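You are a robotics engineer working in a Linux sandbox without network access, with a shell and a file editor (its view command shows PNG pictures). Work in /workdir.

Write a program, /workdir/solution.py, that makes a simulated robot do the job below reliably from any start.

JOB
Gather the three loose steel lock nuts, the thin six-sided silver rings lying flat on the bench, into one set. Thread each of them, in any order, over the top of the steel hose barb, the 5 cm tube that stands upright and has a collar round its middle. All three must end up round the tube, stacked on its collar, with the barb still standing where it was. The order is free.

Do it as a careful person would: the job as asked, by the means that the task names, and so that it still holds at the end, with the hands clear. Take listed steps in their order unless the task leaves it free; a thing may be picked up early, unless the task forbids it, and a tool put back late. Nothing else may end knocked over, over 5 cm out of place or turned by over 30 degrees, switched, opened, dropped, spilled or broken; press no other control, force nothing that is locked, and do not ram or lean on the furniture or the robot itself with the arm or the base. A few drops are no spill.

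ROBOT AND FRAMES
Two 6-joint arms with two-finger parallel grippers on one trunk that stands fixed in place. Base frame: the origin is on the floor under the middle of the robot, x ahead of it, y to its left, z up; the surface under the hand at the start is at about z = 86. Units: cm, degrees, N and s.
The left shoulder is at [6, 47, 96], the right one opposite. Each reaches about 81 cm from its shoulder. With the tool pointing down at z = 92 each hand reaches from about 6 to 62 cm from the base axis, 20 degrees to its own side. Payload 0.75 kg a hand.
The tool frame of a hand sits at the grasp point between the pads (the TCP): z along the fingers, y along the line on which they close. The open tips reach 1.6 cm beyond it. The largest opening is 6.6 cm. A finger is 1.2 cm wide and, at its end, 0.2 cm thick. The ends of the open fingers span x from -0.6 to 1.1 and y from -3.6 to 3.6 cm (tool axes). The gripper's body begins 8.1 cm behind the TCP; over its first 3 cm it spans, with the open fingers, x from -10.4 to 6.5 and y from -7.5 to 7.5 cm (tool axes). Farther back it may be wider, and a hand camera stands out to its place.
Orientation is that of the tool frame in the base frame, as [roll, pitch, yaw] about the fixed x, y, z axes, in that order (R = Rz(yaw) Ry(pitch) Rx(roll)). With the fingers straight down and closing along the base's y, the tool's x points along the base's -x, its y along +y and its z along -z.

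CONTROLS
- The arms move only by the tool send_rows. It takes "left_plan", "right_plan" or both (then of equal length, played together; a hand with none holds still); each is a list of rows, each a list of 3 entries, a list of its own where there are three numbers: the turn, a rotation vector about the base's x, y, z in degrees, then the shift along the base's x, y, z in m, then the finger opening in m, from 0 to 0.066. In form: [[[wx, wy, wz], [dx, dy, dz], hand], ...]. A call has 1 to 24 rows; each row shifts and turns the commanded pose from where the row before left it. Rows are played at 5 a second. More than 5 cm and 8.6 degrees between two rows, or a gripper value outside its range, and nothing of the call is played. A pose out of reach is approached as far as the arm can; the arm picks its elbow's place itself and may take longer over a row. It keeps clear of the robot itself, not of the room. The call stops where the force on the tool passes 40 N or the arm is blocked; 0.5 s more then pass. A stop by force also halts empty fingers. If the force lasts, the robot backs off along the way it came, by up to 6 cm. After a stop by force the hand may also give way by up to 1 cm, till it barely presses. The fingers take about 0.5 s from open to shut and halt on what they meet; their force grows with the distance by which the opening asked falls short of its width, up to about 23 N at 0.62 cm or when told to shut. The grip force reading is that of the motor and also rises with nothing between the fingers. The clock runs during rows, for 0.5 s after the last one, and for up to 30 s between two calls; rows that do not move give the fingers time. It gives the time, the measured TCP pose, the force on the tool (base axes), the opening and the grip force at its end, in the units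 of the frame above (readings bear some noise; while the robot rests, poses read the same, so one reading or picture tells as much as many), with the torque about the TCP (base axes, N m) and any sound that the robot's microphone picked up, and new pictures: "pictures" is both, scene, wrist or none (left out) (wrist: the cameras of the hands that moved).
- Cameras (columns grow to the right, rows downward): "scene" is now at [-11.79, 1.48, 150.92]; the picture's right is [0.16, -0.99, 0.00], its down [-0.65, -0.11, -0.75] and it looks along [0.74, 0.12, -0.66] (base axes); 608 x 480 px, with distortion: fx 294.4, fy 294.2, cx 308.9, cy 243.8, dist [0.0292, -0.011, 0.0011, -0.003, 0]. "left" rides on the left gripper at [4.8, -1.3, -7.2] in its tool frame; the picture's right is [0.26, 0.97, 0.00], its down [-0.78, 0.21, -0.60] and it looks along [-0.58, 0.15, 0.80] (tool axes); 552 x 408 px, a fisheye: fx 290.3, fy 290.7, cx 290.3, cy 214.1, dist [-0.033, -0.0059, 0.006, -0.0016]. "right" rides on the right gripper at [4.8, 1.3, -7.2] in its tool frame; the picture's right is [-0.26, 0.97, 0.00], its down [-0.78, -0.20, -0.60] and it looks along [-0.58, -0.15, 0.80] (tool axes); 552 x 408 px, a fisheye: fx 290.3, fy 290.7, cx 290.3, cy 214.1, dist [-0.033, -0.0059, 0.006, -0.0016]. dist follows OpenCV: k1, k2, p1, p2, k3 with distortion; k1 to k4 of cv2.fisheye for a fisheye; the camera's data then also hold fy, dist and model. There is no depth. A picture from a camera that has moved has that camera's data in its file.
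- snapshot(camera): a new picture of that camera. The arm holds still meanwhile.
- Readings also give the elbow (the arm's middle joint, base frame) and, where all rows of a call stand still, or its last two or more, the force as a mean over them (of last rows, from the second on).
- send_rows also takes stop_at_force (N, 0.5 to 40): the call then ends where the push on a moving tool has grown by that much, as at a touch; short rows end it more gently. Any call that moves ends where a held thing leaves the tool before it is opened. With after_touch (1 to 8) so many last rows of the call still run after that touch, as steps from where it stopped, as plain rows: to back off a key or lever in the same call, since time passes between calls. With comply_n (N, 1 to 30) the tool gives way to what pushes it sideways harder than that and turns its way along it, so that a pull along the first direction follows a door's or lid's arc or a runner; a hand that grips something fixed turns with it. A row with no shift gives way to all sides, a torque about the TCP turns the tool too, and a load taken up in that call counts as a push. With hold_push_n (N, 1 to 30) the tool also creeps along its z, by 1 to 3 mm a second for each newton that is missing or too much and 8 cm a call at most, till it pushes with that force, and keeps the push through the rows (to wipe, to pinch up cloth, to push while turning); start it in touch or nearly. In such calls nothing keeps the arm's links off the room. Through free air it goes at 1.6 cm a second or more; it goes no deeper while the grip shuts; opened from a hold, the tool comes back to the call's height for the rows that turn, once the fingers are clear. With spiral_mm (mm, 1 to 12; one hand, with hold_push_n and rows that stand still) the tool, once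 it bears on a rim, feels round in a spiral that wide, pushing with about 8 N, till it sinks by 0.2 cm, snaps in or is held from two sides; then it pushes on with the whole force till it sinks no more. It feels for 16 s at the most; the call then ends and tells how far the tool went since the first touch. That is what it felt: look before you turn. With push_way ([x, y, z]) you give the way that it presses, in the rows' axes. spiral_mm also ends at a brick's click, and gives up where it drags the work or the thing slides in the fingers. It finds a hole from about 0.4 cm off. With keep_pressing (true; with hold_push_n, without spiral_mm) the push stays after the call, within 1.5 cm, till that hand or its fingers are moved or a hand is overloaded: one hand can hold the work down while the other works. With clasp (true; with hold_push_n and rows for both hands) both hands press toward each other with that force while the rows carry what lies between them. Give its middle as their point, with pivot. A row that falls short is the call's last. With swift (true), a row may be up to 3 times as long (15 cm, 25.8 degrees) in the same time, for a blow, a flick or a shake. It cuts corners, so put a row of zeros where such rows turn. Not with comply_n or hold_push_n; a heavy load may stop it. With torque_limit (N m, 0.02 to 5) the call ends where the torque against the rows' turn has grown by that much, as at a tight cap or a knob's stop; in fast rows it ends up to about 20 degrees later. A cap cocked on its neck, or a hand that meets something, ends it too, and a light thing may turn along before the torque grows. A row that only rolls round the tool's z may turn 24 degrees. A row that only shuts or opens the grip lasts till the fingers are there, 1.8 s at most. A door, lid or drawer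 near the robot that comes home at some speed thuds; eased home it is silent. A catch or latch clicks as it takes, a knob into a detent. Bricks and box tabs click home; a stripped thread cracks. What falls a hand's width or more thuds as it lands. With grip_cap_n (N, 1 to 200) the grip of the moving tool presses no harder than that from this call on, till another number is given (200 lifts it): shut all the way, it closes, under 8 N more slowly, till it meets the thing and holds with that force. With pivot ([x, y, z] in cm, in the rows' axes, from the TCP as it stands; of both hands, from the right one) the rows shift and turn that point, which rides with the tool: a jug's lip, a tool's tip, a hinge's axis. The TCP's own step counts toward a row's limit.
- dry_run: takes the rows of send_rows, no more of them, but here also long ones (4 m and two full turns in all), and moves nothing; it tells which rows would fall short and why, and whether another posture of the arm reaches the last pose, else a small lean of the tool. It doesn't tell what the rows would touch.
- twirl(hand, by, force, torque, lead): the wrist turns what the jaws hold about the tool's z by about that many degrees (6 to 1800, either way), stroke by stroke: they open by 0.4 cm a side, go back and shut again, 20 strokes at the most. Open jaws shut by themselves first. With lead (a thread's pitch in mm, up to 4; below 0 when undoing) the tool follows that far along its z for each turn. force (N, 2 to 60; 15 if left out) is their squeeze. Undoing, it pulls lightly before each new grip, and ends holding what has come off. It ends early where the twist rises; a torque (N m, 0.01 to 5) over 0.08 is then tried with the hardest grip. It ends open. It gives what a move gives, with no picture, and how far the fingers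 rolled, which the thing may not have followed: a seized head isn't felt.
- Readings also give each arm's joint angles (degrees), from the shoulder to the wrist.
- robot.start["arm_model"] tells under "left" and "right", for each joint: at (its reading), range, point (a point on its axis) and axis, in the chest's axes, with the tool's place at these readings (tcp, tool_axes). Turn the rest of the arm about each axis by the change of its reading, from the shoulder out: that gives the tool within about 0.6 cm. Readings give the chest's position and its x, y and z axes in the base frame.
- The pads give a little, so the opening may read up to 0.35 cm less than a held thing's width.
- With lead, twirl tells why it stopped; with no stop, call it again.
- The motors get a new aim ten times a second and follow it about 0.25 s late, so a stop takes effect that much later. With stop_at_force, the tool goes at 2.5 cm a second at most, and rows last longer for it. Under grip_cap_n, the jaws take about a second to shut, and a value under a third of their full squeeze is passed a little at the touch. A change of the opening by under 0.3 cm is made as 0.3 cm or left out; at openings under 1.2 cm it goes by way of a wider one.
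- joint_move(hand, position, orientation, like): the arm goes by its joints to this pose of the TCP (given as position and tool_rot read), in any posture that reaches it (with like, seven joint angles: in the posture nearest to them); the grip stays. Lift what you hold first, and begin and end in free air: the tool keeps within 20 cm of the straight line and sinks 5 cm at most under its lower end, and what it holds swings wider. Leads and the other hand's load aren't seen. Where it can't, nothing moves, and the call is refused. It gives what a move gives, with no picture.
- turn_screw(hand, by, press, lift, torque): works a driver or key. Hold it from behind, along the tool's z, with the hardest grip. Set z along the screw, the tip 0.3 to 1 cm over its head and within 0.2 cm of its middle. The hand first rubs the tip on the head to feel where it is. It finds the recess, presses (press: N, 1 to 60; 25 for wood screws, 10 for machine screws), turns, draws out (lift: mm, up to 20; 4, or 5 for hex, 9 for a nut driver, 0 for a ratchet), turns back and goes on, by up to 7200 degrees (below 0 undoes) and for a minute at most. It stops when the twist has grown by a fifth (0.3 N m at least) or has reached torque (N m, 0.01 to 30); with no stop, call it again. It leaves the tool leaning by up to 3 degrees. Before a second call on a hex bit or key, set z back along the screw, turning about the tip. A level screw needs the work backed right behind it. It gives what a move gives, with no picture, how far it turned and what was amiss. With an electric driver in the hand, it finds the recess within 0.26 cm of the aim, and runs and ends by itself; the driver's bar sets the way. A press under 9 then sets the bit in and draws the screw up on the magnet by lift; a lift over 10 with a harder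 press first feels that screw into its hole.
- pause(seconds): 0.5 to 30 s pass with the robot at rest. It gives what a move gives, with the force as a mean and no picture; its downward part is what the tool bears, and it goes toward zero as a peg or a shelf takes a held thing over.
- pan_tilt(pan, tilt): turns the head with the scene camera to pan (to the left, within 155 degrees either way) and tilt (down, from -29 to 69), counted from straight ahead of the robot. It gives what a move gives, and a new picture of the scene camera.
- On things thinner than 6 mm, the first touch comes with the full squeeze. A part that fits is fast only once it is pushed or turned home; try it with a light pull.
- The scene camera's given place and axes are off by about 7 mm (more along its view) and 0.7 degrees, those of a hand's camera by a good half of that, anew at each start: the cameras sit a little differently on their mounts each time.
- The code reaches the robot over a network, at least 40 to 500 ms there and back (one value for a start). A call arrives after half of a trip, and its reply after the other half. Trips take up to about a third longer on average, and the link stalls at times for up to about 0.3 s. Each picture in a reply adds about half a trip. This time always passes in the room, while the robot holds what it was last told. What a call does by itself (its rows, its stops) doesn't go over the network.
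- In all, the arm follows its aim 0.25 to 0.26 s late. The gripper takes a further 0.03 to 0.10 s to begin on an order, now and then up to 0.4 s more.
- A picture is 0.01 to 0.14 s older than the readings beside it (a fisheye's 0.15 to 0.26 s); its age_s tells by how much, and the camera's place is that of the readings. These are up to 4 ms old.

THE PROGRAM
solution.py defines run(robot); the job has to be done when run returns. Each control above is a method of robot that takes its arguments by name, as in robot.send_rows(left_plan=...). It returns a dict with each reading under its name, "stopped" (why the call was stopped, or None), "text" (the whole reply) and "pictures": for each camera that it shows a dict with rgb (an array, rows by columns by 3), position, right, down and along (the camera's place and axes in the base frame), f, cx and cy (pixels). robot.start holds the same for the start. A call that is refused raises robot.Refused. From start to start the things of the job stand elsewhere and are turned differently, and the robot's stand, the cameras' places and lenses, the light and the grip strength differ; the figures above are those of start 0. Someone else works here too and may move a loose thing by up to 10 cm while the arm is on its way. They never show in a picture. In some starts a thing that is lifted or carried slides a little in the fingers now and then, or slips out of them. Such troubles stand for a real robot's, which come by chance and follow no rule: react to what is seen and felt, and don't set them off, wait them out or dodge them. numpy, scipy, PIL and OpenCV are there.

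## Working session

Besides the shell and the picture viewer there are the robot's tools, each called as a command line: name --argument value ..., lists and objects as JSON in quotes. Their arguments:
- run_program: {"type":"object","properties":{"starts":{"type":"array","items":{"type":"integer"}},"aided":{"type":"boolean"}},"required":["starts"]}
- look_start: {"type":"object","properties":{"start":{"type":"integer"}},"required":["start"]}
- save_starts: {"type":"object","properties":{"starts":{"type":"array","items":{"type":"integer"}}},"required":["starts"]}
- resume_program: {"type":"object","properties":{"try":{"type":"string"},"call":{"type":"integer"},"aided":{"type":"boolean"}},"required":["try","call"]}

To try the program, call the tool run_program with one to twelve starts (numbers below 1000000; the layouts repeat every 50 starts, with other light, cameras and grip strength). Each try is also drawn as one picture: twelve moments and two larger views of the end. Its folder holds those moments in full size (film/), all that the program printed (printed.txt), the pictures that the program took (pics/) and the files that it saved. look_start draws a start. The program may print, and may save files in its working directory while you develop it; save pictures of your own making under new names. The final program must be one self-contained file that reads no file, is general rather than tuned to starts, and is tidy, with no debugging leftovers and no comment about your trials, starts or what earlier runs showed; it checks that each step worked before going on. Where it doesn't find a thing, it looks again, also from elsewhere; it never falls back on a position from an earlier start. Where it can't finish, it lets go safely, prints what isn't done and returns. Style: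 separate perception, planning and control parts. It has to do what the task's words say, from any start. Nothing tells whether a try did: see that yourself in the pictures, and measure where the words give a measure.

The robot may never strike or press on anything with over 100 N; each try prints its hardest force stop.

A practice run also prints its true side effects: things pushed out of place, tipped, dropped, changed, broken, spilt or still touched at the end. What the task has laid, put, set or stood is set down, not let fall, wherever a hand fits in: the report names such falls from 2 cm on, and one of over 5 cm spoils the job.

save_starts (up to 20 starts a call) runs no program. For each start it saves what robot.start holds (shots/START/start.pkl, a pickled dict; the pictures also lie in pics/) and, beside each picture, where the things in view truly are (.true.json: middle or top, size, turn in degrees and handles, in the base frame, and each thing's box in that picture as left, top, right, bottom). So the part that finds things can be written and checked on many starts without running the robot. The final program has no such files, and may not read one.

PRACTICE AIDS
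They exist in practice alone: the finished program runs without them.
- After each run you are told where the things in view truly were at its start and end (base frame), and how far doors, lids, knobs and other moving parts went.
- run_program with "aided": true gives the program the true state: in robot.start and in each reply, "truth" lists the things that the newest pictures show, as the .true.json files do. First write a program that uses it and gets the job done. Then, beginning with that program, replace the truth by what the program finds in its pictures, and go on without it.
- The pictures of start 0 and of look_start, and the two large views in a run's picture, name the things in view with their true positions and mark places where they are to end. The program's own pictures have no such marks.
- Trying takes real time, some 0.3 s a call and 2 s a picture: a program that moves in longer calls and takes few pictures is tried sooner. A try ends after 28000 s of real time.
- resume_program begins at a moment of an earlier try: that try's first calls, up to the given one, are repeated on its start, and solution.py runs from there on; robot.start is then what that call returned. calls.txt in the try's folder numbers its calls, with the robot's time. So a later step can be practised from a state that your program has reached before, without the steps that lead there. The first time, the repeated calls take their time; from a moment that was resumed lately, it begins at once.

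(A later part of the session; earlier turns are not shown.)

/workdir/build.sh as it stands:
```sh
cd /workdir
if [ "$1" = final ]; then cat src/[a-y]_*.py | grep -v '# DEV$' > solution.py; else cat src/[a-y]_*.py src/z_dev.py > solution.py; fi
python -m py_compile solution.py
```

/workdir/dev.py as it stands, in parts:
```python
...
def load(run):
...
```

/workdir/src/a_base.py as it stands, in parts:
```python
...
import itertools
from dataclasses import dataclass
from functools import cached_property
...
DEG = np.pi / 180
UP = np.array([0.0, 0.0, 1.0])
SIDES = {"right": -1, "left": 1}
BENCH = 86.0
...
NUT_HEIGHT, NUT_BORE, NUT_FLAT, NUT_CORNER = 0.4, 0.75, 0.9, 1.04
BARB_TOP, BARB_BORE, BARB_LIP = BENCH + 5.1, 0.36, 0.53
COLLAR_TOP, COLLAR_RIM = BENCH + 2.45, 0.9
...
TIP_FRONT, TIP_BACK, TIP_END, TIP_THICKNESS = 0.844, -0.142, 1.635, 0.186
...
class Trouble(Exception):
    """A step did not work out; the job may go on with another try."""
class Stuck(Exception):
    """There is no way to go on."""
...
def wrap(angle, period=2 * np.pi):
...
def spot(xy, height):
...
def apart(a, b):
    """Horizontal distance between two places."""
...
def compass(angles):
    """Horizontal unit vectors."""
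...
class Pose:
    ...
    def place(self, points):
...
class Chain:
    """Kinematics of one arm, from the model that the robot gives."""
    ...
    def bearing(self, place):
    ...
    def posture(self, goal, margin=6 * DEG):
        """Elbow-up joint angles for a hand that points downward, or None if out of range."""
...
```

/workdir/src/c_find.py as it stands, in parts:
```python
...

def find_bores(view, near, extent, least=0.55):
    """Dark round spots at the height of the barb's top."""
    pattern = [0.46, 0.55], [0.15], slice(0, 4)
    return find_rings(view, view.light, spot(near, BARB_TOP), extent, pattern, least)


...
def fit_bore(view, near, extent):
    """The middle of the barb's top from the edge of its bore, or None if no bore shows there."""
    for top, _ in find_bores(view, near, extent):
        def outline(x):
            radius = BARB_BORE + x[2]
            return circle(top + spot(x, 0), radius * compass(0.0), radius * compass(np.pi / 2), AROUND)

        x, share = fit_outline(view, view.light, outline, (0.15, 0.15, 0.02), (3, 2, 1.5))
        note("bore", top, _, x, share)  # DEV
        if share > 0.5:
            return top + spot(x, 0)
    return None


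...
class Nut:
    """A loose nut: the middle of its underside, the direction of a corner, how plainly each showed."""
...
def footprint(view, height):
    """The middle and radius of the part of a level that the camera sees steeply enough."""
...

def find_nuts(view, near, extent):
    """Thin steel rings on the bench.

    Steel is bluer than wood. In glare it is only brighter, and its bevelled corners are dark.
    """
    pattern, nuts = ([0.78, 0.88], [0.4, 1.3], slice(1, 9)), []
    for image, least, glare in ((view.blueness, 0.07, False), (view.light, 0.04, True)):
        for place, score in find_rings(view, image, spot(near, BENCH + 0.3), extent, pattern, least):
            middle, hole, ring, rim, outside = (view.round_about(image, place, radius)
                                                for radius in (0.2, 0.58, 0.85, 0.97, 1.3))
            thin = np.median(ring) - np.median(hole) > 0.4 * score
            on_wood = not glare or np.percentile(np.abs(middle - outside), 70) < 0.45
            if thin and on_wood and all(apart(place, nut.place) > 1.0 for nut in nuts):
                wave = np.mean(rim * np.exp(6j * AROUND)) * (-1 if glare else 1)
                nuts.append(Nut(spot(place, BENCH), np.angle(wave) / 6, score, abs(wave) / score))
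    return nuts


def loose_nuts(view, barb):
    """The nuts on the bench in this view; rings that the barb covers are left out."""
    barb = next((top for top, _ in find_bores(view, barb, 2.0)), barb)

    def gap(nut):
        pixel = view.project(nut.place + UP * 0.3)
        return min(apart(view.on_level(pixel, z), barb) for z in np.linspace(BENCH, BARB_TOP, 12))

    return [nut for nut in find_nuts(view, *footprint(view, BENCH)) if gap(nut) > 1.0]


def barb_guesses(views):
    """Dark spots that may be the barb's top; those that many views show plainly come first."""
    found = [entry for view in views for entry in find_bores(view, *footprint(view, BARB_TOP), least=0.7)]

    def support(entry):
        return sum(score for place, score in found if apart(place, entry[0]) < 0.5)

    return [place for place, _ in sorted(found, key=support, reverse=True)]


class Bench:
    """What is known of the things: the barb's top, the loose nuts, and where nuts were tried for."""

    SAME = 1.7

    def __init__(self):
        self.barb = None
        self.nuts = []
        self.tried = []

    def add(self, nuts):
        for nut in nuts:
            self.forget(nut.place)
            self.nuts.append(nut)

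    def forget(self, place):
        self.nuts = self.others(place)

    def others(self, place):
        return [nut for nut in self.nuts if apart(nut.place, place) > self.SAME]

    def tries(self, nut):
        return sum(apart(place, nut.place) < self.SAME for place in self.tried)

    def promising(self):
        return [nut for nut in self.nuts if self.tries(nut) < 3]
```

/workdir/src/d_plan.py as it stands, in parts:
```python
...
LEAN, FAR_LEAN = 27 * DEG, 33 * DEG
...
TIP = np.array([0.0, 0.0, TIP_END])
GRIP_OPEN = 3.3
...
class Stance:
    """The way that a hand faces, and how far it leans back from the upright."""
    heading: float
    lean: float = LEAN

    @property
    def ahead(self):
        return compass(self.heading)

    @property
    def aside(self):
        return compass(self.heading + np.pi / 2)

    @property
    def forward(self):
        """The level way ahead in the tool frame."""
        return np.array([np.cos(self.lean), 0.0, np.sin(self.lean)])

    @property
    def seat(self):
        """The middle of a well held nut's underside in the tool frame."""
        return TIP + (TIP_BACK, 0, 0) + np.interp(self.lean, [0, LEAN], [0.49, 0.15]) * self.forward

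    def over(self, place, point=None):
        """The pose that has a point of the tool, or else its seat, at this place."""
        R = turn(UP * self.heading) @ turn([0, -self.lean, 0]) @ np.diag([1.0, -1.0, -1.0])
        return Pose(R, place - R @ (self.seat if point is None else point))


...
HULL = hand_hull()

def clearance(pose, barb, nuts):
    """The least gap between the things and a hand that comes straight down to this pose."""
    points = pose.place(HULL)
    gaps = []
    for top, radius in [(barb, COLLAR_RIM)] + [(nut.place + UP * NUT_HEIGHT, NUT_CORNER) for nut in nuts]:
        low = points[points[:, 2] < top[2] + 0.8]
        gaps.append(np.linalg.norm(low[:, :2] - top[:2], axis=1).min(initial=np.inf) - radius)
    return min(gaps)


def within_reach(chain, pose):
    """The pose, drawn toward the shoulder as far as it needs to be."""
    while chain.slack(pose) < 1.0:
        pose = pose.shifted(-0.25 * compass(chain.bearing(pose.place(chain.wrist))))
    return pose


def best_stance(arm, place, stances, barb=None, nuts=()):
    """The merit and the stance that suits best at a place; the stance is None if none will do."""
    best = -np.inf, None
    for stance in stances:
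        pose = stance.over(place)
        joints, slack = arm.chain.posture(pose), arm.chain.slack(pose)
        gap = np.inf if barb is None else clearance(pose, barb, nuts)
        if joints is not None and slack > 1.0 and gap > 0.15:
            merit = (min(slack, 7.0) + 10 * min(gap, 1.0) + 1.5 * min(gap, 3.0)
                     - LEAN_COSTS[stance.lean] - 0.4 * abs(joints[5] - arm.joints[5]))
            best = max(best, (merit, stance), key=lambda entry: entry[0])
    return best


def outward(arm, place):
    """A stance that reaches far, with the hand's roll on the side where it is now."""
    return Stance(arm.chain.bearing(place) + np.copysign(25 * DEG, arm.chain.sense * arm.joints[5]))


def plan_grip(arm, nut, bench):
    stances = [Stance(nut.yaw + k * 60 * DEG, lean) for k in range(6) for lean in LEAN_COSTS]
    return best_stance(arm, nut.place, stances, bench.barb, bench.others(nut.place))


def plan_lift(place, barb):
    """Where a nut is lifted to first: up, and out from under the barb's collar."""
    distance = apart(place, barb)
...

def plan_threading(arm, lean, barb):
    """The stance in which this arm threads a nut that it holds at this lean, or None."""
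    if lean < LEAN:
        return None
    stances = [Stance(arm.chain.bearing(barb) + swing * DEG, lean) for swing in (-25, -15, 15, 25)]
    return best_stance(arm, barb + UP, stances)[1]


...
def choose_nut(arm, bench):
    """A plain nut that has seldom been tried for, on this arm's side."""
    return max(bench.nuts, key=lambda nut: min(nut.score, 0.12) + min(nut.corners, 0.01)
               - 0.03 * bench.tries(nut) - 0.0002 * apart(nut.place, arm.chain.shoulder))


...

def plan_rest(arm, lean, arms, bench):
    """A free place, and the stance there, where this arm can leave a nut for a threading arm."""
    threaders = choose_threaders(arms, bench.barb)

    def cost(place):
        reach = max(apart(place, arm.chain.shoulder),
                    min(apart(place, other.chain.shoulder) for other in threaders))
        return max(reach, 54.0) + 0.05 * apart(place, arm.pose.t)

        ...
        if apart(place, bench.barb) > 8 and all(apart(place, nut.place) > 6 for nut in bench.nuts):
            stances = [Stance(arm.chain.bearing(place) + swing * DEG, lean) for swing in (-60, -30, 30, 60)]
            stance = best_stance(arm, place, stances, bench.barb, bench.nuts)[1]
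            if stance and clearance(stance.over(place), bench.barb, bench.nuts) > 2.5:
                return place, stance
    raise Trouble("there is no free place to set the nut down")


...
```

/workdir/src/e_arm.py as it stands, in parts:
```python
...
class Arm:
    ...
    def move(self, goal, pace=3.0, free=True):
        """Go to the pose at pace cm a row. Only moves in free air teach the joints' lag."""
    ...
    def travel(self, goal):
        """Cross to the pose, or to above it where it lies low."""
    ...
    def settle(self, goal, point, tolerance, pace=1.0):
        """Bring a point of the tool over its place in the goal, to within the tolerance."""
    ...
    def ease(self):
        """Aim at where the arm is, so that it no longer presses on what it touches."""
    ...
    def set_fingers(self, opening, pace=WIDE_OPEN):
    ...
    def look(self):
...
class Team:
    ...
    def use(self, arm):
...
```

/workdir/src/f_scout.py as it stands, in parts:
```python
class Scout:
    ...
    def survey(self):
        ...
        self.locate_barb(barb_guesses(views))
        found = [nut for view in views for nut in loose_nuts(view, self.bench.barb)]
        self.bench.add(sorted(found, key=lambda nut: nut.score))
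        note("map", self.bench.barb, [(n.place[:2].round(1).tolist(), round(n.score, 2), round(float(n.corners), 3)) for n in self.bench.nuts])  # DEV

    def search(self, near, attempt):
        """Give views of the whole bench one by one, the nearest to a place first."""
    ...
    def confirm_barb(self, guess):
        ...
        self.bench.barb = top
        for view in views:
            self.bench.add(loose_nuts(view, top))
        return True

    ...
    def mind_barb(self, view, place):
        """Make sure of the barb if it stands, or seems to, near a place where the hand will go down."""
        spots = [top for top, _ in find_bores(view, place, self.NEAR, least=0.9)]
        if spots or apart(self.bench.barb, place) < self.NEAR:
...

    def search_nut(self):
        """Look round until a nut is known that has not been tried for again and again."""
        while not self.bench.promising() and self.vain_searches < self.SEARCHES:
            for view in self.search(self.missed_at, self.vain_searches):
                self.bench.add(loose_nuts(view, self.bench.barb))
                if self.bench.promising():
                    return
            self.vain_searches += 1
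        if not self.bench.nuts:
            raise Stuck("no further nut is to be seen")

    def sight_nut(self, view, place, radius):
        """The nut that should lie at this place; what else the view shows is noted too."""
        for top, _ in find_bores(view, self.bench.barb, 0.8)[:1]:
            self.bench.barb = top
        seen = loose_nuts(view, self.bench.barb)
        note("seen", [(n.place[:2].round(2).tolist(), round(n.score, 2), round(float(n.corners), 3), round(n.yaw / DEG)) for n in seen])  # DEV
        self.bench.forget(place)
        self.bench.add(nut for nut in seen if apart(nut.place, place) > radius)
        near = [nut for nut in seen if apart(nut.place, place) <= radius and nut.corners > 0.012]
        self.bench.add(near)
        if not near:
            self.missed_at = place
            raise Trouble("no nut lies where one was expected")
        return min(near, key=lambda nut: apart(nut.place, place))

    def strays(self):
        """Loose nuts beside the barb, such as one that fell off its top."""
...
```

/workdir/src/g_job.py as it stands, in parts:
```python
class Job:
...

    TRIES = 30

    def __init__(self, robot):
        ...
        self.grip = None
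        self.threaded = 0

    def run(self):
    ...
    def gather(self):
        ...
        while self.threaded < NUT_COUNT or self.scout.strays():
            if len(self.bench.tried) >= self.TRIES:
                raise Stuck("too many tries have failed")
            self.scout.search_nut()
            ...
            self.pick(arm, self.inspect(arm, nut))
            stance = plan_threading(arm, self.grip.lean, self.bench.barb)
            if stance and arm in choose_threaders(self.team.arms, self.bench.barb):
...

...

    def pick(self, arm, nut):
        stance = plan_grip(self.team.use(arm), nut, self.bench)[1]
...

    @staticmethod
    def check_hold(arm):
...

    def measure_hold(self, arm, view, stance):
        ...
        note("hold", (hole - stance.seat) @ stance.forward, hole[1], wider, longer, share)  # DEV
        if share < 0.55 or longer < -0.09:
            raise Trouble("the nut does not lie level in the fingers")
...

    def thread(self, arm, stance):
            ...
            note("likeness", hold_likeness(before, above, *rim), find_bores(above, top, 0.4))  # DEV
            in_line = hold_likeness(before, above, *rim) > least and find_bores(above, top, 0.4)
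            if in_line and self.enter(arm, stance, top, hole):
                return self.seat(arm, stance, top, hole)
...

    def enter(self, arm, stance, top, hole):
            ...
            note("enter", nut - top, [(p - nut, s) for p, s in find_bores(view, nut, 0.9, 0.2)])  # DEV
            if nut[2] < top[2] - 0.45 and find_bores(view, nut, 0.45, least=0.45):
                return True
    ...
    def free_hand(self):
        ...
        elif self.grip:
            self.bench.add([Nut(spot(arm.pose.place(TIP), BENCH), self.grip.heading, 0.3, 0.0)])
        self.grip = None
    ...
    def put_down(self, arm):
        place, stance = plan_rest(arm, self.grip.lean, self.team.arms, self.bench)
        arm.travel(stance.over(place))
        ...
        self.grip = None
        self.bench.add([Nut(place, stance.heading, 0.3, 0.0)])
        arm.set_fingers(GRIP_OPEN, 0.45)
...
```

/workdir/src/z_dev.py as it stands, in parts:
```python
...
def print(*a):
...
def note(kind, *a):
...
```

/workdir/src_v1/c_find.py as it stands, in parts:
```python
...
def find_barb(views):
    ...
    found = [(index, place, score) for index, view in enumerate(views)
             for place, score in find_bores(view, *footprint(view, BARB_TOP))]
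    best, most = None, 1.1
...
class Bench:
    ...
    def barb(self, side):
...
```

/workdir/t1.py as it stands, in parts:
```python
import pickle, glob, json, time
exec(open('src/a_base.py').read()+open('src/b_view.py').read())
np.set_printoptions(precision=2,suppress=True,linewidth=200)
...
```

View /workdir/runs/013_start60/film.png

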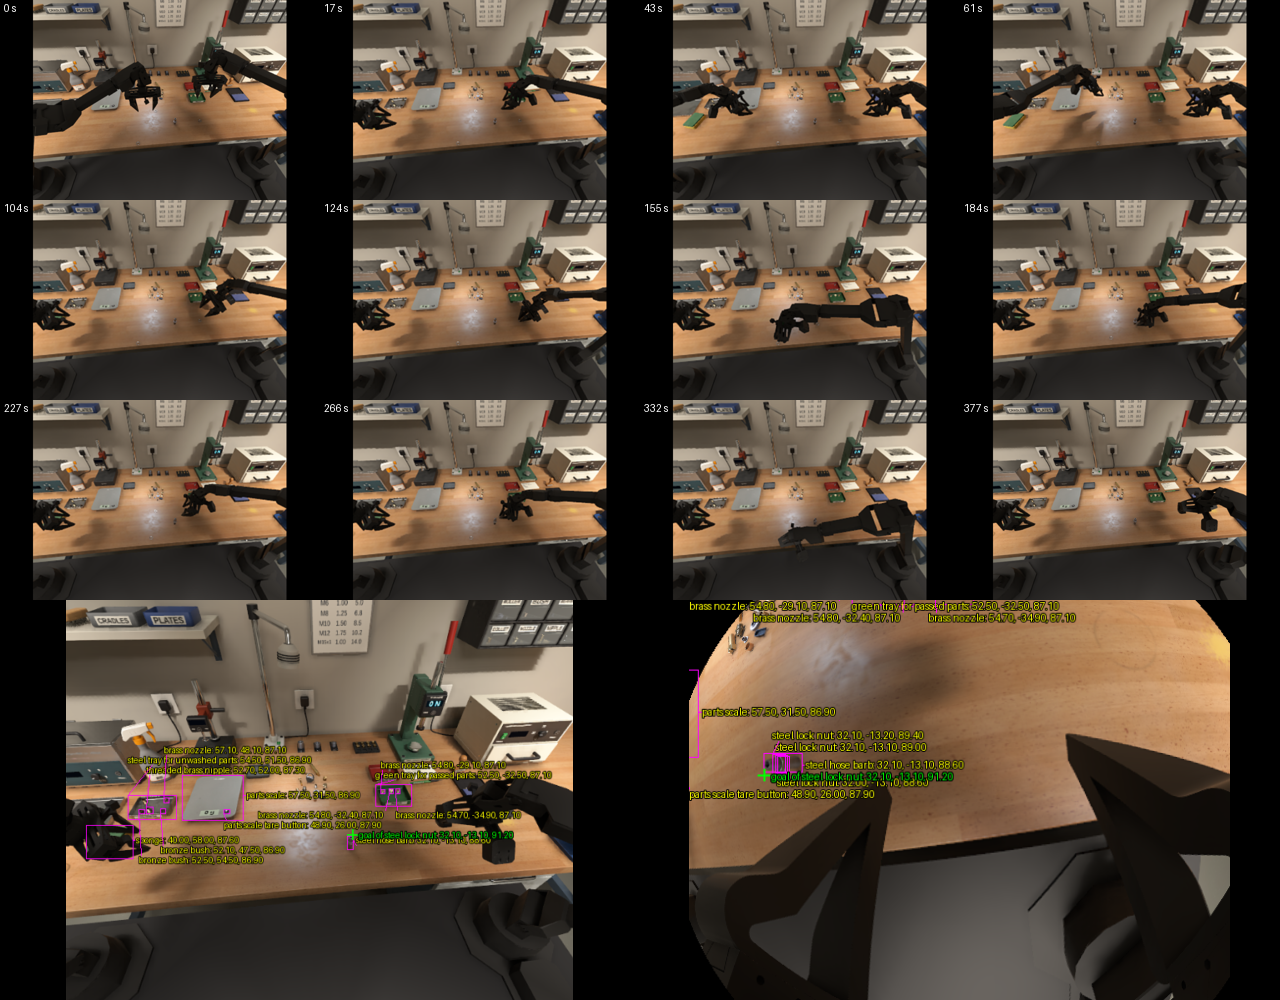

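```bash
cd /workdir; cat t9.py; python - <<'E'
p='src/d_plan.py'; s=open(p).read()
s=s.replace('''    """The way that a hand faces, and how far it leans back from the upright."""
    heading: float
    lean: float = LEAN
''','''    """The way that a hand faces, how far it leans back, and how far behind its middle it takes a nut."""
    heading: float
    lean: float = LEAN
    setback: float = 0.0
''')
s=s.replace('''        return TIP + (TIP_BACK, 0, 0) + np.interp(self.lean, [0, LEAN], [0.49, 0.15]) * self.forward
''','''        ahead = np.interp(self.lean, [0, LEAN], [0.49, 0.15]) + self.setback
        return TIP + (TIP_BACK, 0, 0) + ahead * self.forward
''')
a=s.index("def clearance"); b=s.index("def within_reach")
s=s[:a]+'''def way_up(place, barb, height):
    """The point at this height on the way between a nut's place and the free air.

    Close to the barb the way slants, to get out from under the collar.
    """
    away = max(0.0, 2.8 / max(apart(place, barb), 1.0) - 1) * np.clip(height / 1.5, 0, 1)
    return place + spot(place - barb, 0) * away + UP * height


def clearance(stance, place, barb, nuts):
    """The least gap between the things and the hand on its way down to a place."""
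    points = np.vstack([stance.over(way_up(place, barb, height)).place(HULL) for height in (0, 0.5, 1, 1.5, 2.2)])
    points = points[points[:, 2] < BARB_TOP + 0.8]
    girth = np.where(points[:, 2] < COLLAR_TOP - 0.8, BARB_LIP, COLLAR_RIM)
    gaps = [np.linalg.norm(points[:, :2] - barb[:2], axis=1) - girth]
    low = points[points[:, 2] < BENCH + NUT_HEIGHT + 0.8]
    gaps += [np.linalg.norm(low[:, :2] - nut.place[:2], axis=1) - NUT_CORNER for nut in nuts]
    return np.concatenate(gaps).min()


'''+s[b:]
a=s.index("def best_stance"); b=s.index("def outward")
s=s[:a]+'''def best_stance(arm, place, stances, barb=None, nuts=()):
    """The merit and the stance that suits best at a place; the stance is None if none will do."""
    best = -np.inf, None
    for stance in stances:
        pose = stance.over(place)
        joints, slack = arm.chain.posture(pose), arm.chain.slack(pose)
        if joints is None or slack < 1.0:
            continue
        gap = np.inf if barb is None else clearance(stance, place, barb, nuts)
        merit = (min(slack, 7.0) + 10 * min(gap, 1.0) + 1.5 * min(gap, 3.0)
                 - LEAN_COSTS[stance.lean] - 7 * stance.setback - 0.4 * abs(joints[5] - arm.joints[5]))
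        if gap > 0.15 and merit > best[0]:
            best = merit, stance
    return best


'''+s[b:]
a=s.index("def plan_grip"); b=s.index("def plan_threading")
s=s[:a]+'''def plan_grip(arm, nut, bench):
    stances = [Stance(nut.yaw + k * 60 * DEG, lean, setback)
               for k in range(6) for lean in LEAN_COSTS for setback in (0.0, 0.3) if lean >= LEAN or not setback]
    return best_stance(arm, nut.place, stances, bench.barb, bench.others(nut.place))


'''+s[b:]
s=s.replace("clearance(stance.over(place), bench.barb, bench.nuts) > 2.5","clearance(stance, place, bench.barb, bench.nuts) > 2.5")
open(p,'w').write(s)
E
cat > t9.py <<'E'
from dev import *
from types import SimpleNamespace as NS
start=pickle.load(open('shots/0/start.pkl','rb'))
arms=[NS(chain=Chain(start,s),joints=np.zeros(6),side=s) for s in SIDES]
print(np.degrees(arms[0].chain.limits))
rng=np.random.default_rng(0)
for lo,hi in((1.5,1.8),(1.8,2.2),(2.2,3),(3,5)):
    res=[];t0=time.time()
    for _ in range(120):
        b=Bench(); b.barb=spot((rng.uniform(22,48),rng.uniform(-14,14)),BARB_TOP); a=rng.uniform(0,2*np.pi)
        n=Nut(spot(b.barb+rng.uniform(lo,hi)*compass(a),BENCH),rng.uniform(0,1.05))
        m,s=max((plan_grip(arm,n,b) for arm in arms),key=lambda e:e[0])
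        res.append((abs(wrap(a))/DEG,clearance(s,n.place,b.barb,[]) if s else -1,s.setback if s else 0,s.lean/DEG if s else 0))
    r=np.array(res); print(lo,hi,'ok',np.mean(r[:,1]>0).round(2),'near side ok',np.mean(r[r[:,0]>70,1]>0).round(2),'gap',np.percentile(r[r[:,1]>0,1],[5,25,50]),'setback',np.mean(r[:,2]>0).round(2),'fail dirs',np.sort(r[r[:,1]<0,0]).round(),round(time.time()-t0))
E
python t9.py
```

```text
from dev import *
class A: pass
st=pickle.load(open('shots/0/start.pkl','rb')); arms=[]
for s in SIDES:
    a=A(); a.side=s; a.chain=Chain(st,s); a.joints=np.zeros(6); arms.append(a)
B=[]
for i in range(30):
    B.append([t['centre'] for f in glob.glob(f'shots/{i}/pics/*.true.json') for t in json.load(open(f))['things'] if 'barb' in t['name']][0])
rng=np.random.default_rng(0)
for d in (1.6,2.0,2.5,3.0,3.5,4.5):
    G=[]
    for k in range(60):
        b=Bench(); b.barbs={'left':spot(B[k%30],BARB_TOP)}
        n=Nut(spot(B[k%30],BENCH)+d*compass(rng.uniform(0,7)),rng.uniform(0,7),1,1)
        m,s=max((plan_grip(a,n,b) for a in arms),key=lambda e:e[0])
        G.append(-1 if s is None else clearance(s.over(n.place),b.barb('left'),[]))
    G=np.array(G); print(d,'none',np.mean(G<0),'gap<.4',np.mean(G<.4),'median',np.median(G))
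[[-175. -104.    2. -175. -105. -175.]
 [ 175.   70.  178.  175.  126.  175.]]
1.5 1.8 ok 0.91 near side ok 0.97 gap [0.33 0.48 0.65] setback 0.88 fail dirs [  7.  10.  14.  15.  24.  26.  40.  51.  61. 101. 143.] 16
1.8 2.2 ok 0.95 near side ok 1.0 gap [0.49 0.83 0.91] setback 0.78 fail dirs [17. 18. 27. 30. 33. 34.] 15
2.2 3 ok 0.95 near side ok 1.0 gap [0.6  0.96 1.05] setback 0.22 fail dirs [ 8. 19. 19. 28. 40. 62.] 15
3 5 ok 1.0 near side ok 1.0 gap [0.95 1.49 1.95] setback 0.02 fail dirs [] 20
```

```bash
cd /workdir; python - <<'E'
p='src/c_find.py'; s=open(p).read()
s=s.replace('''def find_nuts(view, near, extent):''','''def in_work_zone(place):
    """Whether a place is on the low part of the bench, in front of the robot."""
    return place[0] < 64 and abs(place[1]) < 47


def find_nuts(view, near, extent):''')
s=s.replace("if gap(nut) > 1.0]","if in_work_zone(nut.place) and gap(nut) > 1.0]")
s=s.replace("*footprint(view, BARB_TOP), least=0.7)]","*footprint(view, BARB_TOP))]")
s=s.replace("return [place for place, _ in sorted(found, key=support, reverse=True)]","return [place for place, _ in sorted(found, key=support, reverse=True) if in_work_zone(place)]")
s=s.replace("def find_bores(view, near, extent, least=0.55):","def find_bores(view, near, extent, least=0.5):")
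s=s.replace("for top, _ in find_bores(view, near, extent):\n        def outline","for top, _ in find_bores(view, near, extent, least=0.35):\n        def outline")
s=s.replace("if share > 0.5:","if share > 0.65:")
a=s.index("class Bench")
s=s[:a]+'''class Bench:
    """What is known of the things: the barb's top, the loose nuts, and where nuts were tried for."""

    def __init__(self):
        self.barb = None
        self.nuts = []
        self.tried = []

    def add(self, nuts):
        """Take in the nuts of one view, in place of what other views showed thereabouts."""
        for nut in nuts:
            self.forget(nut.place, 3.0)
        self.nuts += nuts

    def forget(self, place, radius=1.5):
        self.nuts = self.others(place, radius)

    def others(self, place, radius=1.5):
        return [nut for nut in self.nuts if apart(nut.place, place) > radius]

    def tries(self, nut):
        return sum(apart(place, nut.place) < 2.0 for place in self.tried)

    def promising(self):
        return [nut for nut in self.nuts if self.tries(nut) < 3]


'''
open(p,'w').write(s)

p='src/d_plan.py'; s=open(p).read()
s=s.replace('''min(nut.score, 0.12) + min(nut.corners, 0.01)
               - 0.03 * bench.tries(nut) - 0.0002''','''min(nut.score, 0.1) - 0.03 * bench.tries(nut)
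               - 0.0002''')
open(p,'w').write(s)

p='src/f_scout.py'; s=open(p).read()
s=s.replace('''        found = [nut for view in views for nut in loose_nuts(view, self.bench.barb)]
        self.bench.add(sorted(found, key=lambda nut: nut.score))
''','''        for view in views:
            self.bench.add(loose_nuts(view, self.bench.barb))
''')
s=s.replace("least=0.9)]","least=0.7)]")
a=s.index("    def search_nut"); b=s.index("    def strays")
s=s[:a]+'''    def search_nut(self):
        """Look round until a nut is known that has not been tried for again and again."""
        while not self.bench.promising():
            if self.vain_searches == self.SEARCHES:
                raise Stuck("no further nut is to be seen")
            for view in self.search(self.missed_at, self.vain_searches):
                self.bench.add(loose_nuts(view, self.bench.barb))
                if self.bench.promising():
                    return
            self.vain_searches += 1
            self.bench.tried.clear()

    def sight_nut(self, view, place, radius):
        """The nut that should lie at this place; what else the view shows is noted too."""
        for top, _ in find_bores(view, self.bench.barb, 0.8)[:1]:
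            self.bench.barb = top
        seen = loose_nuts(view, self.bench.barb)
        note("seen", [(n.place[:2].round(2).tolist(), round(n.score, 2), round(float(n.corners), 3), round(n.yaw / DEG)) for n in seen])  # DEV
        self.bench.forget(place)
        self.bench.add([nut for nut in seen if nut.corners > 0.02 or apart(nut.place, place) > radius])
        near = [nut for nut in seen if nut.corners > 0.02 and apart(nut.place, place) <= radius]
        if not near:
            self.missed_at = place
            raise Trouble("no nut lies where one was expected")
        return min(near, key=lambda nut: apart(nut.place, place))

'''+s[b:]
open(p,'w').write(s)

p='src/g_job.py'; s=open(p).read()
s=s.replace("TRIES = 30","TRIES = 36").replace("        self.threaded = 0\n","        self.threaded = self.tries = 0\n")
s=s.replace('''            if len(self.bench.tried) >= self.TRIES:
''','''            self.tries += 1
            if self.tries > self.TRIES:
''')
a=s.index("    def pick"); b=s.index("    @staticmethod")
s=s[:a]+'''    def approach(self, arm, nut):
        """Come down over the nut, steering by pictures. Gives its place and the stance."""
        for _ in range(2):
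            stance = plan_grip(arm, nut, self.bench)[1]
            if stance is None:
                raise Trouble("there is no room to grip the nut")
            note("grip", arm.side, nut.place, stance.heading / DEG, stance.lean / DEG, stance.setback, arm.chain.slack(stance.over(nut.place)), clearance(stance, nut.place, self.bench.barb, []))  # DEV
            arm.travel(stance.over(way_up(nut.place, self.bench.barb, 3.5)))
            for height in (3.5, 1.2):
                arm.move(within_reach(arm.chain, stance.over(way_up(nut.place, self.bench.barb, height))), 1.0)
                nut = self.scout.sight_nut(arm.look(), nut.place, 0.8)
                twist = wrap(nut.yaw - stance.heading, 60 * DEG)
                if abs(twist) > 10 * DEG:
                    break
                stance.heading += 0.6 * twist
            else:
                return nut.place, stance
        raise Trouble("the nut's corners are not to be made out")

    def pick(self, arm, nut):
        self.team.use(arm).set_fingers(GRIP_OPEN)
        place, stance = self.approach(arm, nut)
        arm.settle(stance.over(way_up(place, self.bench.barb, 0.8)), stance.seat, 0.08)
        arm.move(stance.over(place - UP * 0.2), 0.2, free=False)
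        arm.ease()
        arm.set_fingers(NUT_FLAT, 0.45)
        arm.set_fingers(0.0, 0.45)
        if not arm.holding:
            raise Trouble("the fingers did not close on the nut's flats")
        self.grip = stance
        self.bench.forget(place)
        arm.move(within_reach(arm.chain, stance.over(way_up(place, self.bench.barb, 1.8))), 0.5, free=False)
        self.check_hold(arm)

'''+s[b:]
s=s.replace("longer < -0.09","longer < -0.14")
s=s.replace("and find_bores(above, top, 0.4)\n","and find_bores(above, top, 0.4, least=0.3)\n")
s=s.replace("find_bores(view, nut, 0.45, least=0.45)","find_bores(view, nut, 0.45, least=0.3)")
s=s.replace("self.grip.heading, 0.3, 0.0)","self.grip.heading)").replace("stance.heading, 0.3, 0.0)","stance.heading)")
s=s.replace("stance = plan_threading(arm, self.grip.lean, self.bench.barb)","stance = plan_threading(arm, self.grip, self.bench.barb)")
s=s.replace("plan_rest(arm, self.grip.lean, ","plan_rest(arm, self.grip, ")
open(p,'w').write(s)

p='src/d_plan.py'; s=open(p).read()
s=s.replace('''def plan_threading(arm, lean, barb):
    """The stance in which this arm threads a nut that it holds at this lean, or None."""
    if lean < LEAN:
        return None
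    stances = [Stance(arm.chain.bearing(barb) + swing * DEG, lean) for swing in (-25, -15, 15, 25)]
    return best_stance(arm, barb + UP, stances)[1]''','''def swung(arm, grip, place, swings):
    """Stances that keep a held nut level, facing so many degrees off the arm's way to a place."""
    return [replace(grip, heading=arm.chain.bearing(place) + swing * DEG) for swing in swings]


def plan_threading(arm, grip, barb):
    """The stance in which this arm threads the nut that it holds, or None."""
    if grip.lean < LEAN:
        return None
    return best_stance(arm, barb + UP, swung(arm, grip, barb, (-25, -15, 15, 25)))[1]''')
s=s.replace("def plan_rest(arm, lean, arms, bench):","def plan_rest(arm, grip, arms, bench):")
s=s.replace('''            stances = [Stance(arm.chain.bearing(place) + swing * DEG, lean) for swing in (-60, -30, 30, 60)]
''','''            stances = swung(arm, grip, place, (-60, -30, 30, 60))
''')
open(p,'w').write(s)
p='src/a_base.py'; s=open(p).read()
s=s.replace("from dataclasses import dataclass","from dataclasses import dataclass, replace")
open(p,'w').write(s)
E
sh build.sh; cat src/g_job.py | sed -n 1,75p; grep -h "^       bore" runs/013*/notes.txt | sed 's/\[[^]]*\]//g' | awk '{print $3}' | sort -n | head -5
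```

```text
class Job:
    """The steps of the job. Each checks its outcome and raises Trouble if that is not as meant."""

    TRIES = 36

    def __init__(self, robot):
        self.setbacks = Trouble, robot.Refused
        self.team, self.bench = Team(robot), Bench()
        self.scout = Scout(self.team, self.bench)
        self.grip = None
        self.threaded = self.tries = 0

    def run(self):
        try:
            self.persist(self.team.get_ready, 3)
            self.persist(self.scout.survey, 3)
            self.persist(self.gather, self.TRIES)
            print("All three nuts are on the barb.")
        except Stuck as reason:
            print(f"Not done: {reason}. {self.threaded} of {NUT_COUNT} nuts were threaded.")
        try:
            self.persist(self.withdraw, 3)
        except Stuck as reason:
            print(f"The hand is not back at its side: {reason}.")

    def persist(self, step, tries):
        for _ in range(tries):
            try:
                return step()
            except self.setbacks as setback:
                print(f"Trying again: {setback}.")
        raise Stuck("too much went wrong")

    def gather(self):
        """Take each nut to the barb, or first to a place from which it can be taken there."""
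        self.free_hand()
        while self.threaded < NUT_COUNT or self.scout.strays():
            self.tries += 1
            if self.tries > self.TRIES:
                raise Stuck("too many tries have failed")
            self.scout.search_nut()
            nut = choose_nut(self.team.arm, self.bench)
            self.bench.tried.append(nut.place)
            arm = choose_arm(self.team.arms, self.team.arm, nut, self.bench)
            self.pick(arm, self.inspect(arm, nut))
            stance = plan_threading(arm, self.grip, self.bench.barb)
            if stance and arm in choose_threaders(self.team.arms, self.bench.barb):
                self.thread(arm, stance)
            self.free_hand()

    def withdraw(self):
        self.free_hand()
        self.team.arm.park()

    def inspect(self, arm, nut):
        """See from above where the nut now lies and what stands near it."""
        self.team.use(arm).set_fingers(WIDE_OPEN)
        stance = plan_grip(arm, nut, self.bench)[1] or outward(arm, nut.place)
        arm.travel(stance.over(nut.place))
        view = arm.look()
        nut = self.scout.sight_nut(view, nut.place, 3.0)
        self.scout.mind_barb(view, nut.place)
        return nut

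    def approach(self, arm, nut):
        """Come down over the nut, steering by pictures. Gives its place and the stance."""
        for _ in range(2):
            stance = plan_grip(arm, nut, self.bench)[1]
            if stance is None:
                raise Trouble("there is no room to grip the nut")
            note("grip", arm.side, nut.place, stance.heading / DEG, stance.lean / DEG, stance.setback, arm.chain.slack(stance.over(nut.place)), clearance(stance, nut.place, self.bench.barb, []))  # DEV
            arm.travel(stance.over(way_up(nut.place, self.bench.barb, 3.5)))
            for height in (3.5, 1.2):
                arm.move(within_reach(arm.chain, stance.over(way_up(nut.place, self.bench.barb, height))), 1.0)
                nut = self.scout.sight_nut(arm.look(), nut.place, 0.8)
0.9375
0.9375
0.9583333134651184
0.9791666865348816
0.9791666865348816
```

```bash
cd /workdir; python - <<'E'
p='src/g_job.py'; s=open(p).read()
old='''        arm.travel(stance.over(nut.place))
        view = arm.look()
'''
print(old in s)
s=s.replace(old,'''        arm.travel(stance.over(way_up(nut.place, self.bench.barb, 3.5)))
        view = arm.look()
''')
open(p,'w').write(s)
E
sh build.sh; wc -l solution.py; grep -n "view.steel\|plan_lift\|\.failures\|barbs" src/*.py; python - <<'E'
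import ast,builtins
src=open('/workdir/solution.py').read(); t=ast.parse(src)
defs={n.id for n in ast.walk(t) if isinstance(n,ast.Name) and isinstance(n.ctx,ast.Store)}|{n.name for n in ast.walk(t) if isinstance(n,(ast.FunctionDef,ast.ClassDef,ast.ExceptHandler))}|{a.arg for a in ast.walk(t) if isinstance(a,ast.arg)}|{(a.asname or a.name) for a in ast.walk(t) if isinstance(a,ast.alias)}
print('undefined',{n.id for n in ast.walk(t) if isinstance(n,ast.Name)}-defs-set(dir(builtins)))
E
```

```text
True
1249 solution.py
undefined set()
```

run_program --starts '[76,52,64,75]' --aided true

```text
start 76: the program ran to its end; ended at 456 s after 239 calls; force stops 0; side effects: none; picture: runs/014_start76/film.png
truly, at the start (base frame, cm): steel lock nut middle [52.9, 8.0, 86.2], turned 13.0 degrees; steel hose barb middle [39.6, -11.5, 88.6], turned 150.0 degrees; steel lock nut middle [29.3, -4.9, 86.2], turned 79.0 degrees; steel lock nut middle [40.5, 18.2, 86.2], turned -29.0 degrees; bronze bush middle [58.3, 1.0, 86.5], turned -90.0 degrees; blue plastic cradle middle [59.4, -1.6, 86.4], turned -113.0 degrees; brass nozzle middle [59.8, -24.1, 87.1], turned 164.0 degrees; green tray for passed parts middle [57.5, -27.5, 87.1], turned -90.0 degrees; threaded brass nipple middle [62.1, -2.7, 86.9], turned 178.0 degrees; white flanged bearing middle [60.9, 2.9, 86.4], turned -90.0 degrees; white plastic roller middle [62.4, 0.3, 86.5], turned -68.0 degrees; brass nozzle middle [59.8, -27.4, 87.1], turned -42.0 degrees; parts scale tare button middle [53.9, 31.0, 87.9], slid to -0.0 (shut 0.0, open 0.2); brass nozzle middle [59.7, -29.9, 87.1], turned 90.0 degrees; brass nozzle middle [65.6, -3.4, 86.7], turned -171.0 degrees; threaded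 nickel sleeve middle [65.3, 0.2, 86.7], turned -174.0 degrees
truly, at the end (base frame, cm): steel lock nut middle [39.7, -11.6, 89.0], turned -38.0 degrees; steel hose barb middle [39.6, -11.5, 88.6], turned 150.0 degrees; steel lock nut middle [39.5, -11.5, 88.6], turned 61.0 degrees; steel lock nut middle [39.5, -11.5, 89.4], turned -38.0 degrees; parts scale tare button middle [53.9, 31.0, 87.9], slid to -0.0 (shut 0.0, open 0.2); sponge middle [45.0, 63.0, 87.6]; green tray for passed parts middle [57.5, -27.5, 87.1], turned -90.0 degrees; brass nozzle middle [59.7, -29.9, 87.1], turned 90.0 degrees; brass nozzle middle [59.8, -27.4, 87.1], turned -42.0 degrees; bronze bush middle [57.1, 52.5, 86.9], turned -136.0 degrees; brass nozzle middle [59.8, -24.1, 87.1], turned 164.0 degrees; parts scale middle [62.5, 36.5, 86.9], turned -90.0 degrees; threaded brass nipple middle [57.7, 57.0, 87.3], turned 46.0 degrees; ink pad middle [55.0, -59.0, 86.7], turned -90.0 degrees; bronze bush middle [57.5, 59.5, 86.9], turned -99.0 degrees; pen middle [64.2, -42.5, 86.5], turned -86.0 degrees
truly, parts that move: parts scale tare button slides from 0 (shut) to 2 (open) mm: -0 at the start, -0 to -0 on the way, -0 at the end
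Trying again: the left arm was stopped: stopped in row 6 (left hand): the held thing left the tool; the commanded pose is now the measured one.
Trying again: no nut lies where one was expected.
Trying again: the right arm was stopped: stopped in row 6 (right hand): the held thing left the tool; the commanded pose is now the measured one.
All three nuts are on the barb.

start 52: the program ran to its end; ended at 1047 s after 502 calls; force stops 0; side effects: lock nut tipped; picture: runs/014_start52/film.png
truly, at the start (base frame, cm): steel lock nut middle [49.6, 5.9, 86.2], turned -7.0 degrees; steel hose barb middle [29.2, 10.1, 88.6], turned 18.0 degrees; steel lock nut middle [32.1, -25.8, 86.2], turned -123.0 degrees; steel lock nut middle [21.3, 6.3, 86.2], turned -18.0 degrees; green tray for passed parts middle [52.5, -27.5, 87.1], turned -90.0 degrees; brass nozzle middle [54.8, -24.1, 87.1], turned 164.0 degrees; blue plastic cradle middle [54.4, -1.6, 86.4], turned -113.0 degrees; bronze bush middle [53.3, 1.0, 86.5], turned -90.0 degrees; brass nozzle middle [54.8, -27.4, 87.1], turned -42.0 degrees; threaded brass nipple middle [57.1, -2.7, 86.9], turned 178.0 degrees; brass nozzle middle [54.7, -29.9, 87.1], turned 90.0 degrees; white plastic roller middle [57.4, 0.3, 86.5], turned -68.0 degrees; white flanged bearing middle [55.9, 2.9, 86.4], turned -90.0 degrees; brass nozzle middle [60.6, -3.4, 86.7], turned -171.0 degrees; threaded nickel sleeve middle [60.3, 0.2, 86.7], turned -174.0 degrees; parts scale tare button middle [48.9, 31.0, 87.9], slid to -0.0 (shut 0.0, open 0.2)
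truly, at the end (base frame, cm): steel lock nut middle [34.1, 11.8, 86.9], turned -16.0 degrees; steel hose barb middle [29.2, 10.1, 88.6], turned 18.0 degrees; steel lock nut middle [29.1, 10.2, 89.0], turned -97.0 degrees; steel lock nut middle [29.2, 10.1, 88.6], turned -14.0 degrees; parts scale tare button middle [48.9, 31.0, 87.9], slid to -0.0 (shut 0.0, open 0.2); green tray for passed parts middle [52.5, -27.5, 87.1], turned -90.0 degrees; brass nozzle middle [54.7, -29.9, 87.1], turned 90.0 degrees; sponge middle [40.0, 63.0, 87.6]; bronze bush middle [52.1, 52.5, 86.9], turned -136.0 degrees; brass nozzle middle [54.8, -27.4, 87.1], turned -42.0 degrees; parts scale middle [57.5, 36.5, 86.9], turned -90.0 degrees; brass nozzle middle [54.8, -24.1, 87.1], turned 164.0 degrees; ink pad middle [50.0, -59.0, 86.7], turned -90.0 degrees; threaded brass nipple middle [52.7, 57.0, 87.3], turned 46.0 degrees; pen middle [59.2, -42.5, 86.5], turned -86.0 degrees; brass nozzle middle [57.1, 53.1, 87.1], turned -116.0 degrees
truly, parts that move: parts scale tare button slides from 0 (shut) to 2 (open) mm: -0 at the start, -0 to -0 on the way, -0 at the end; lid of the ink pad turns from 0 (shut) to 180 (open) degrees: 180 at the start, 180 to 180 on the way, 180 at the end; on key of the height gauge slides from 0 (shut) to 2 (open) mm: -0 at the start, -0 to -0 on the way, -0 at the end; degreaser spray trigger turns from 0 (shut) to 20 (open) degrees: -0 at the start, -0 to -0 on the way, -0 at the end; zero key of the tester slides from 0 (shut) to 2 (open) mm: -0 at the start, -0 to -0 on the way, -0 at the end; vice screw bar turns from 0 (shut) to 200 (open) degrees: 0 at the start, 0 to 0 on the way, 0 at the end; ram of the tester slides from 0 (shut) to 76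 (open) mm: -0 at the start, -0 to -0 on the way, -0 at the end
Trying again: the left arm was stopped: stopped in row 5 (left hand): the held thing left the tool; the commanded pose is now the measured one.
Trying again: no nut lies where one was expected.
Trying again: no nut lies where one was expected.
Trying again: no nut lies where one was expected.
Trying again: no nut lies where one was expected.
Trying again: no nut lies where one was expected.
Not done: no further nut is to be seen. 2 of 3 nuts were threaded.

start 64: the program ran to its end; ended at 359 s after 168 calls; force stops 0; side effects: none; picture: runs/014_start64/film.png
truly, at the start (base frame, cm): steel lock nut middle [37.1, 18.5, 86.2], turned -114.0 degrees; steel hose barb middle [21.8, 3.1, 88.6], turned 171.0 degrees; steel lock nut middle [46.5, -10.8, 86.2], turned 11.0 degrees; steel lock nut middle [23.6, 22.8, 86.2], turned -14.0 degrees; parts scale tare button middle [48.9, 31.0, 87.9], slid to -0.0 (shut 0.0, open 0.2); bronze bush middle [53.3, 1.0, 86.5], turned -90.0 degrees; blue plastic cradle middle [54.4, -1.6, 86.4], turned -113.0 degrees; parts scale middle [57.5, 36.5, 86.9], turned -90.0 degrees; threaded brass nipple middle [57.1, -2.7, 86.9], turned 178.0 degrees; white flanged bearing middle [55.9, 2.9, 86.4], turned -90.0 degrees; white plastic roller middle [57.4, 0.3, 86.5], turned -68.0 degrees; brass nozzle middle [60.6, -3.4, 86.7], turned -171.0 degrees; nickel pipe union middle [58.8, 4.6, 86.7], turned 173.0 degrees; brass fork contact middle [57.5, 6.8, 86.6], turned -166.0 degrees; threaded nickel sleeve middle [60.3, 0.2, 86.7], turned -174.0 degrees; brass nozzle middle [54.8, -24.1, 87.1], turned 164.0 degrees
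truly, at the end (base frame, cm): steel lock nut middle [21.8, 3.1, 89.0], turned -145.0 degrees; steel hose barb middle [21.8, 3.1, 88.6], turned 170.0 degrees; steel lock nut middle [21.7, 3.1, 89.4], turned 37.0 degrees; steel lock nut middle [21.7, 3.1, 88.6], turned -36.0 degrees; parts scale tare button middle [48.9, 31.0, 87.9], slid to -0.0 (shut 0.0, open 0.2); green tray for passed parts middle [52.5, -27.5, 87.1], turned -90.0 degrees; brass nozzle middle [54.7, -29.9, 87.1], turned 90.0 degrees; sponge middle [40.0, 63.0, 87.6]; brass nozzle middle [54.8, -27.4, 87.1], turned -42.0 degrees; parts scale middle [57.5, 36.5, 86.9], turned -90.0 degrees; brass nozzle middle [54.8, -24.1, 87.1], turned 164.0 degrees; ink pad middle [50.0, -59.0, 86.7], turned -90.0 degrees; threaded brass nipple middle [52.7, 57.0, 87.3], turned 46.0 degrees; pen middle [59.2, -42.5, 86.5], turned -86.0 degrees; steel tray for unwashed parts middle [54.5, 56.5, 86.9], turned -90.0 degrees; brass nozzle middle [57.1, 53.1, 87.1], turned -116.0 degrees
truly, parts that move: parts scale tare button slides from 0 (shut) to 2 (open) mm: -0 at the start, -0 to -0 on the way, -0 at the end; lid of the ink pad turns from 0 (shut) to 180 (open) degrees: 180 at the start, 180 to 180 on the way, 180 at the end
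All three nuts are on the barb.

start 75: the program ran to its end; ended at 437 s after 225 calls; force stops 0; side effects: lock nut was dropped, not set down; picture: runs/014_start75/film.png
truly, at the start (base frame, cm): steel hose barb middle [43.6, 17.4, 88.6], turned -5.0 degrees; steel lock nut middle [36.7, -0.3, 86.2], turned -36.0 degrees; steel lock nut middle [27.3, 9.4, 86.2], turned -52.0 degrees; green tray for passed parts middle [57.5, -22.5, 87.1], turned -90.0 degrees; brass nozzle middle [59.8, -19.1, 87.1], turned 164.0 degrees; blue plastic cradle middle [59.4, 3.4, 86.4], turned -113.0 degrees; parts scale tare button middle [53.9, 36.0, 87.9], slid to -0.0 (shut 0.0, open 0.2); brass nozzle middle [59.8, -22.4, 87.1], turned -42.0 degrees; threaded brass nipple middle [62.1, 2.3, 86.9], turned 178.0 degrees; brass nozzle middle [59.7, -24.9, 87.1], turned 90.0 degrees; white plastic roller middle [62.4, 5.3, 86.5], turned -68.0 degrees; brass nozzle middle [65.6, 1.6, 86.7], turned -171.0 degrees; nickel pipe union middle [63.8, 9.6, 86.7], turned 173.0 degrees; brass fork contact middle [62.5, 11.8, 86.6], turned -166.0 degrees; slotted brass collet middle [69.5, 1.4, 86.6], turned -93.0 degrees; parts scale middle [62.5, 41.5, 86.9], turned -90.0 degrees
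truly, at the end (base frame, cm): steel lock nut middle [43.5, 17.3, 89.0], turned -64.0 degrees; steel hose barb middle [43.6, 17.4, 88.6], turned -5.0 degrees; steel lock nut middle [43.6, 17.4, 89.4], turned -13.0 degrees; steel lock nut middle [43.5, 17.3, 88.6], turned -72.0 degrees; parts scale tare button middle [53.9, 36.0, 87.9], slid to -0.0 (shut 0.0, open 0.2); ink pad middle [55.0, -54.0, 86.7], turned -90.0 degrees; green tray for passed parts middle [57.5, -22.5, 87.1], turned -90.0 degrees; brass nozzle middle [59.7, -24.9, 87.1], turned 90.0 degrees; brass nozzle middle [59.8, -22.4, 87.1], turned -42.0 degrees; parts scale middle [62.5, 41.5, 86.9], turned -90.0 degrees; vice jaw middle [25.9, -75.0, 93.0], slid to 0.0 (shut 0.0, open 8.0); brass nozzle middle [59.8, -19.1, 87.1], turned 164.0 degrees; pen middle [64.2, -37.5, 86.5], turned -86.0 degrees; vice screw bar middle [18.5, -75.0, 90.6], turned to 0.0 degrees (shut 0.0, open 200.0); lid of the ink pad middle [62.3, -54.0, 86.4], turned to 180.0 degrees (shut 0.0, open 180.0); threaded brass nipple middle [57.7, 62.0, 87.3], turned 46.0 degrees
truly, parts that move: parts scale tare button slides from 0 (shut) to 2 (open) mm: -0 at the start, -0 to -0 on the way, -0 at the end; vice jaw slides from 0 (shut) to 80 (open) mm: 0 at the start, 0 to 0 on the way, 0 at the end; lid of the ink pad turns from 0 (shut) to 180 (open) degrees: 180 at the start, 180 to 180 on the way, 180 at the end; vice screw bar turns from 0 (shut) to 200 (open) degrees: 0 at the start, 0 to 0 on the way, 0 at the end
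Trying again: no nut lies where one was expected.
Trying again: the left arm was stopped: stopped in row 10 (left hand): the held thing left the tool; the commanded pose is now the measured one.
Trying again: the left arm was stopped: stopped in row 9 (left hand): the held thing left the tool; the commanded pose is now the measured one.
Trying again: no nut lies where one was expected.
All three nuts are on the barb.
```

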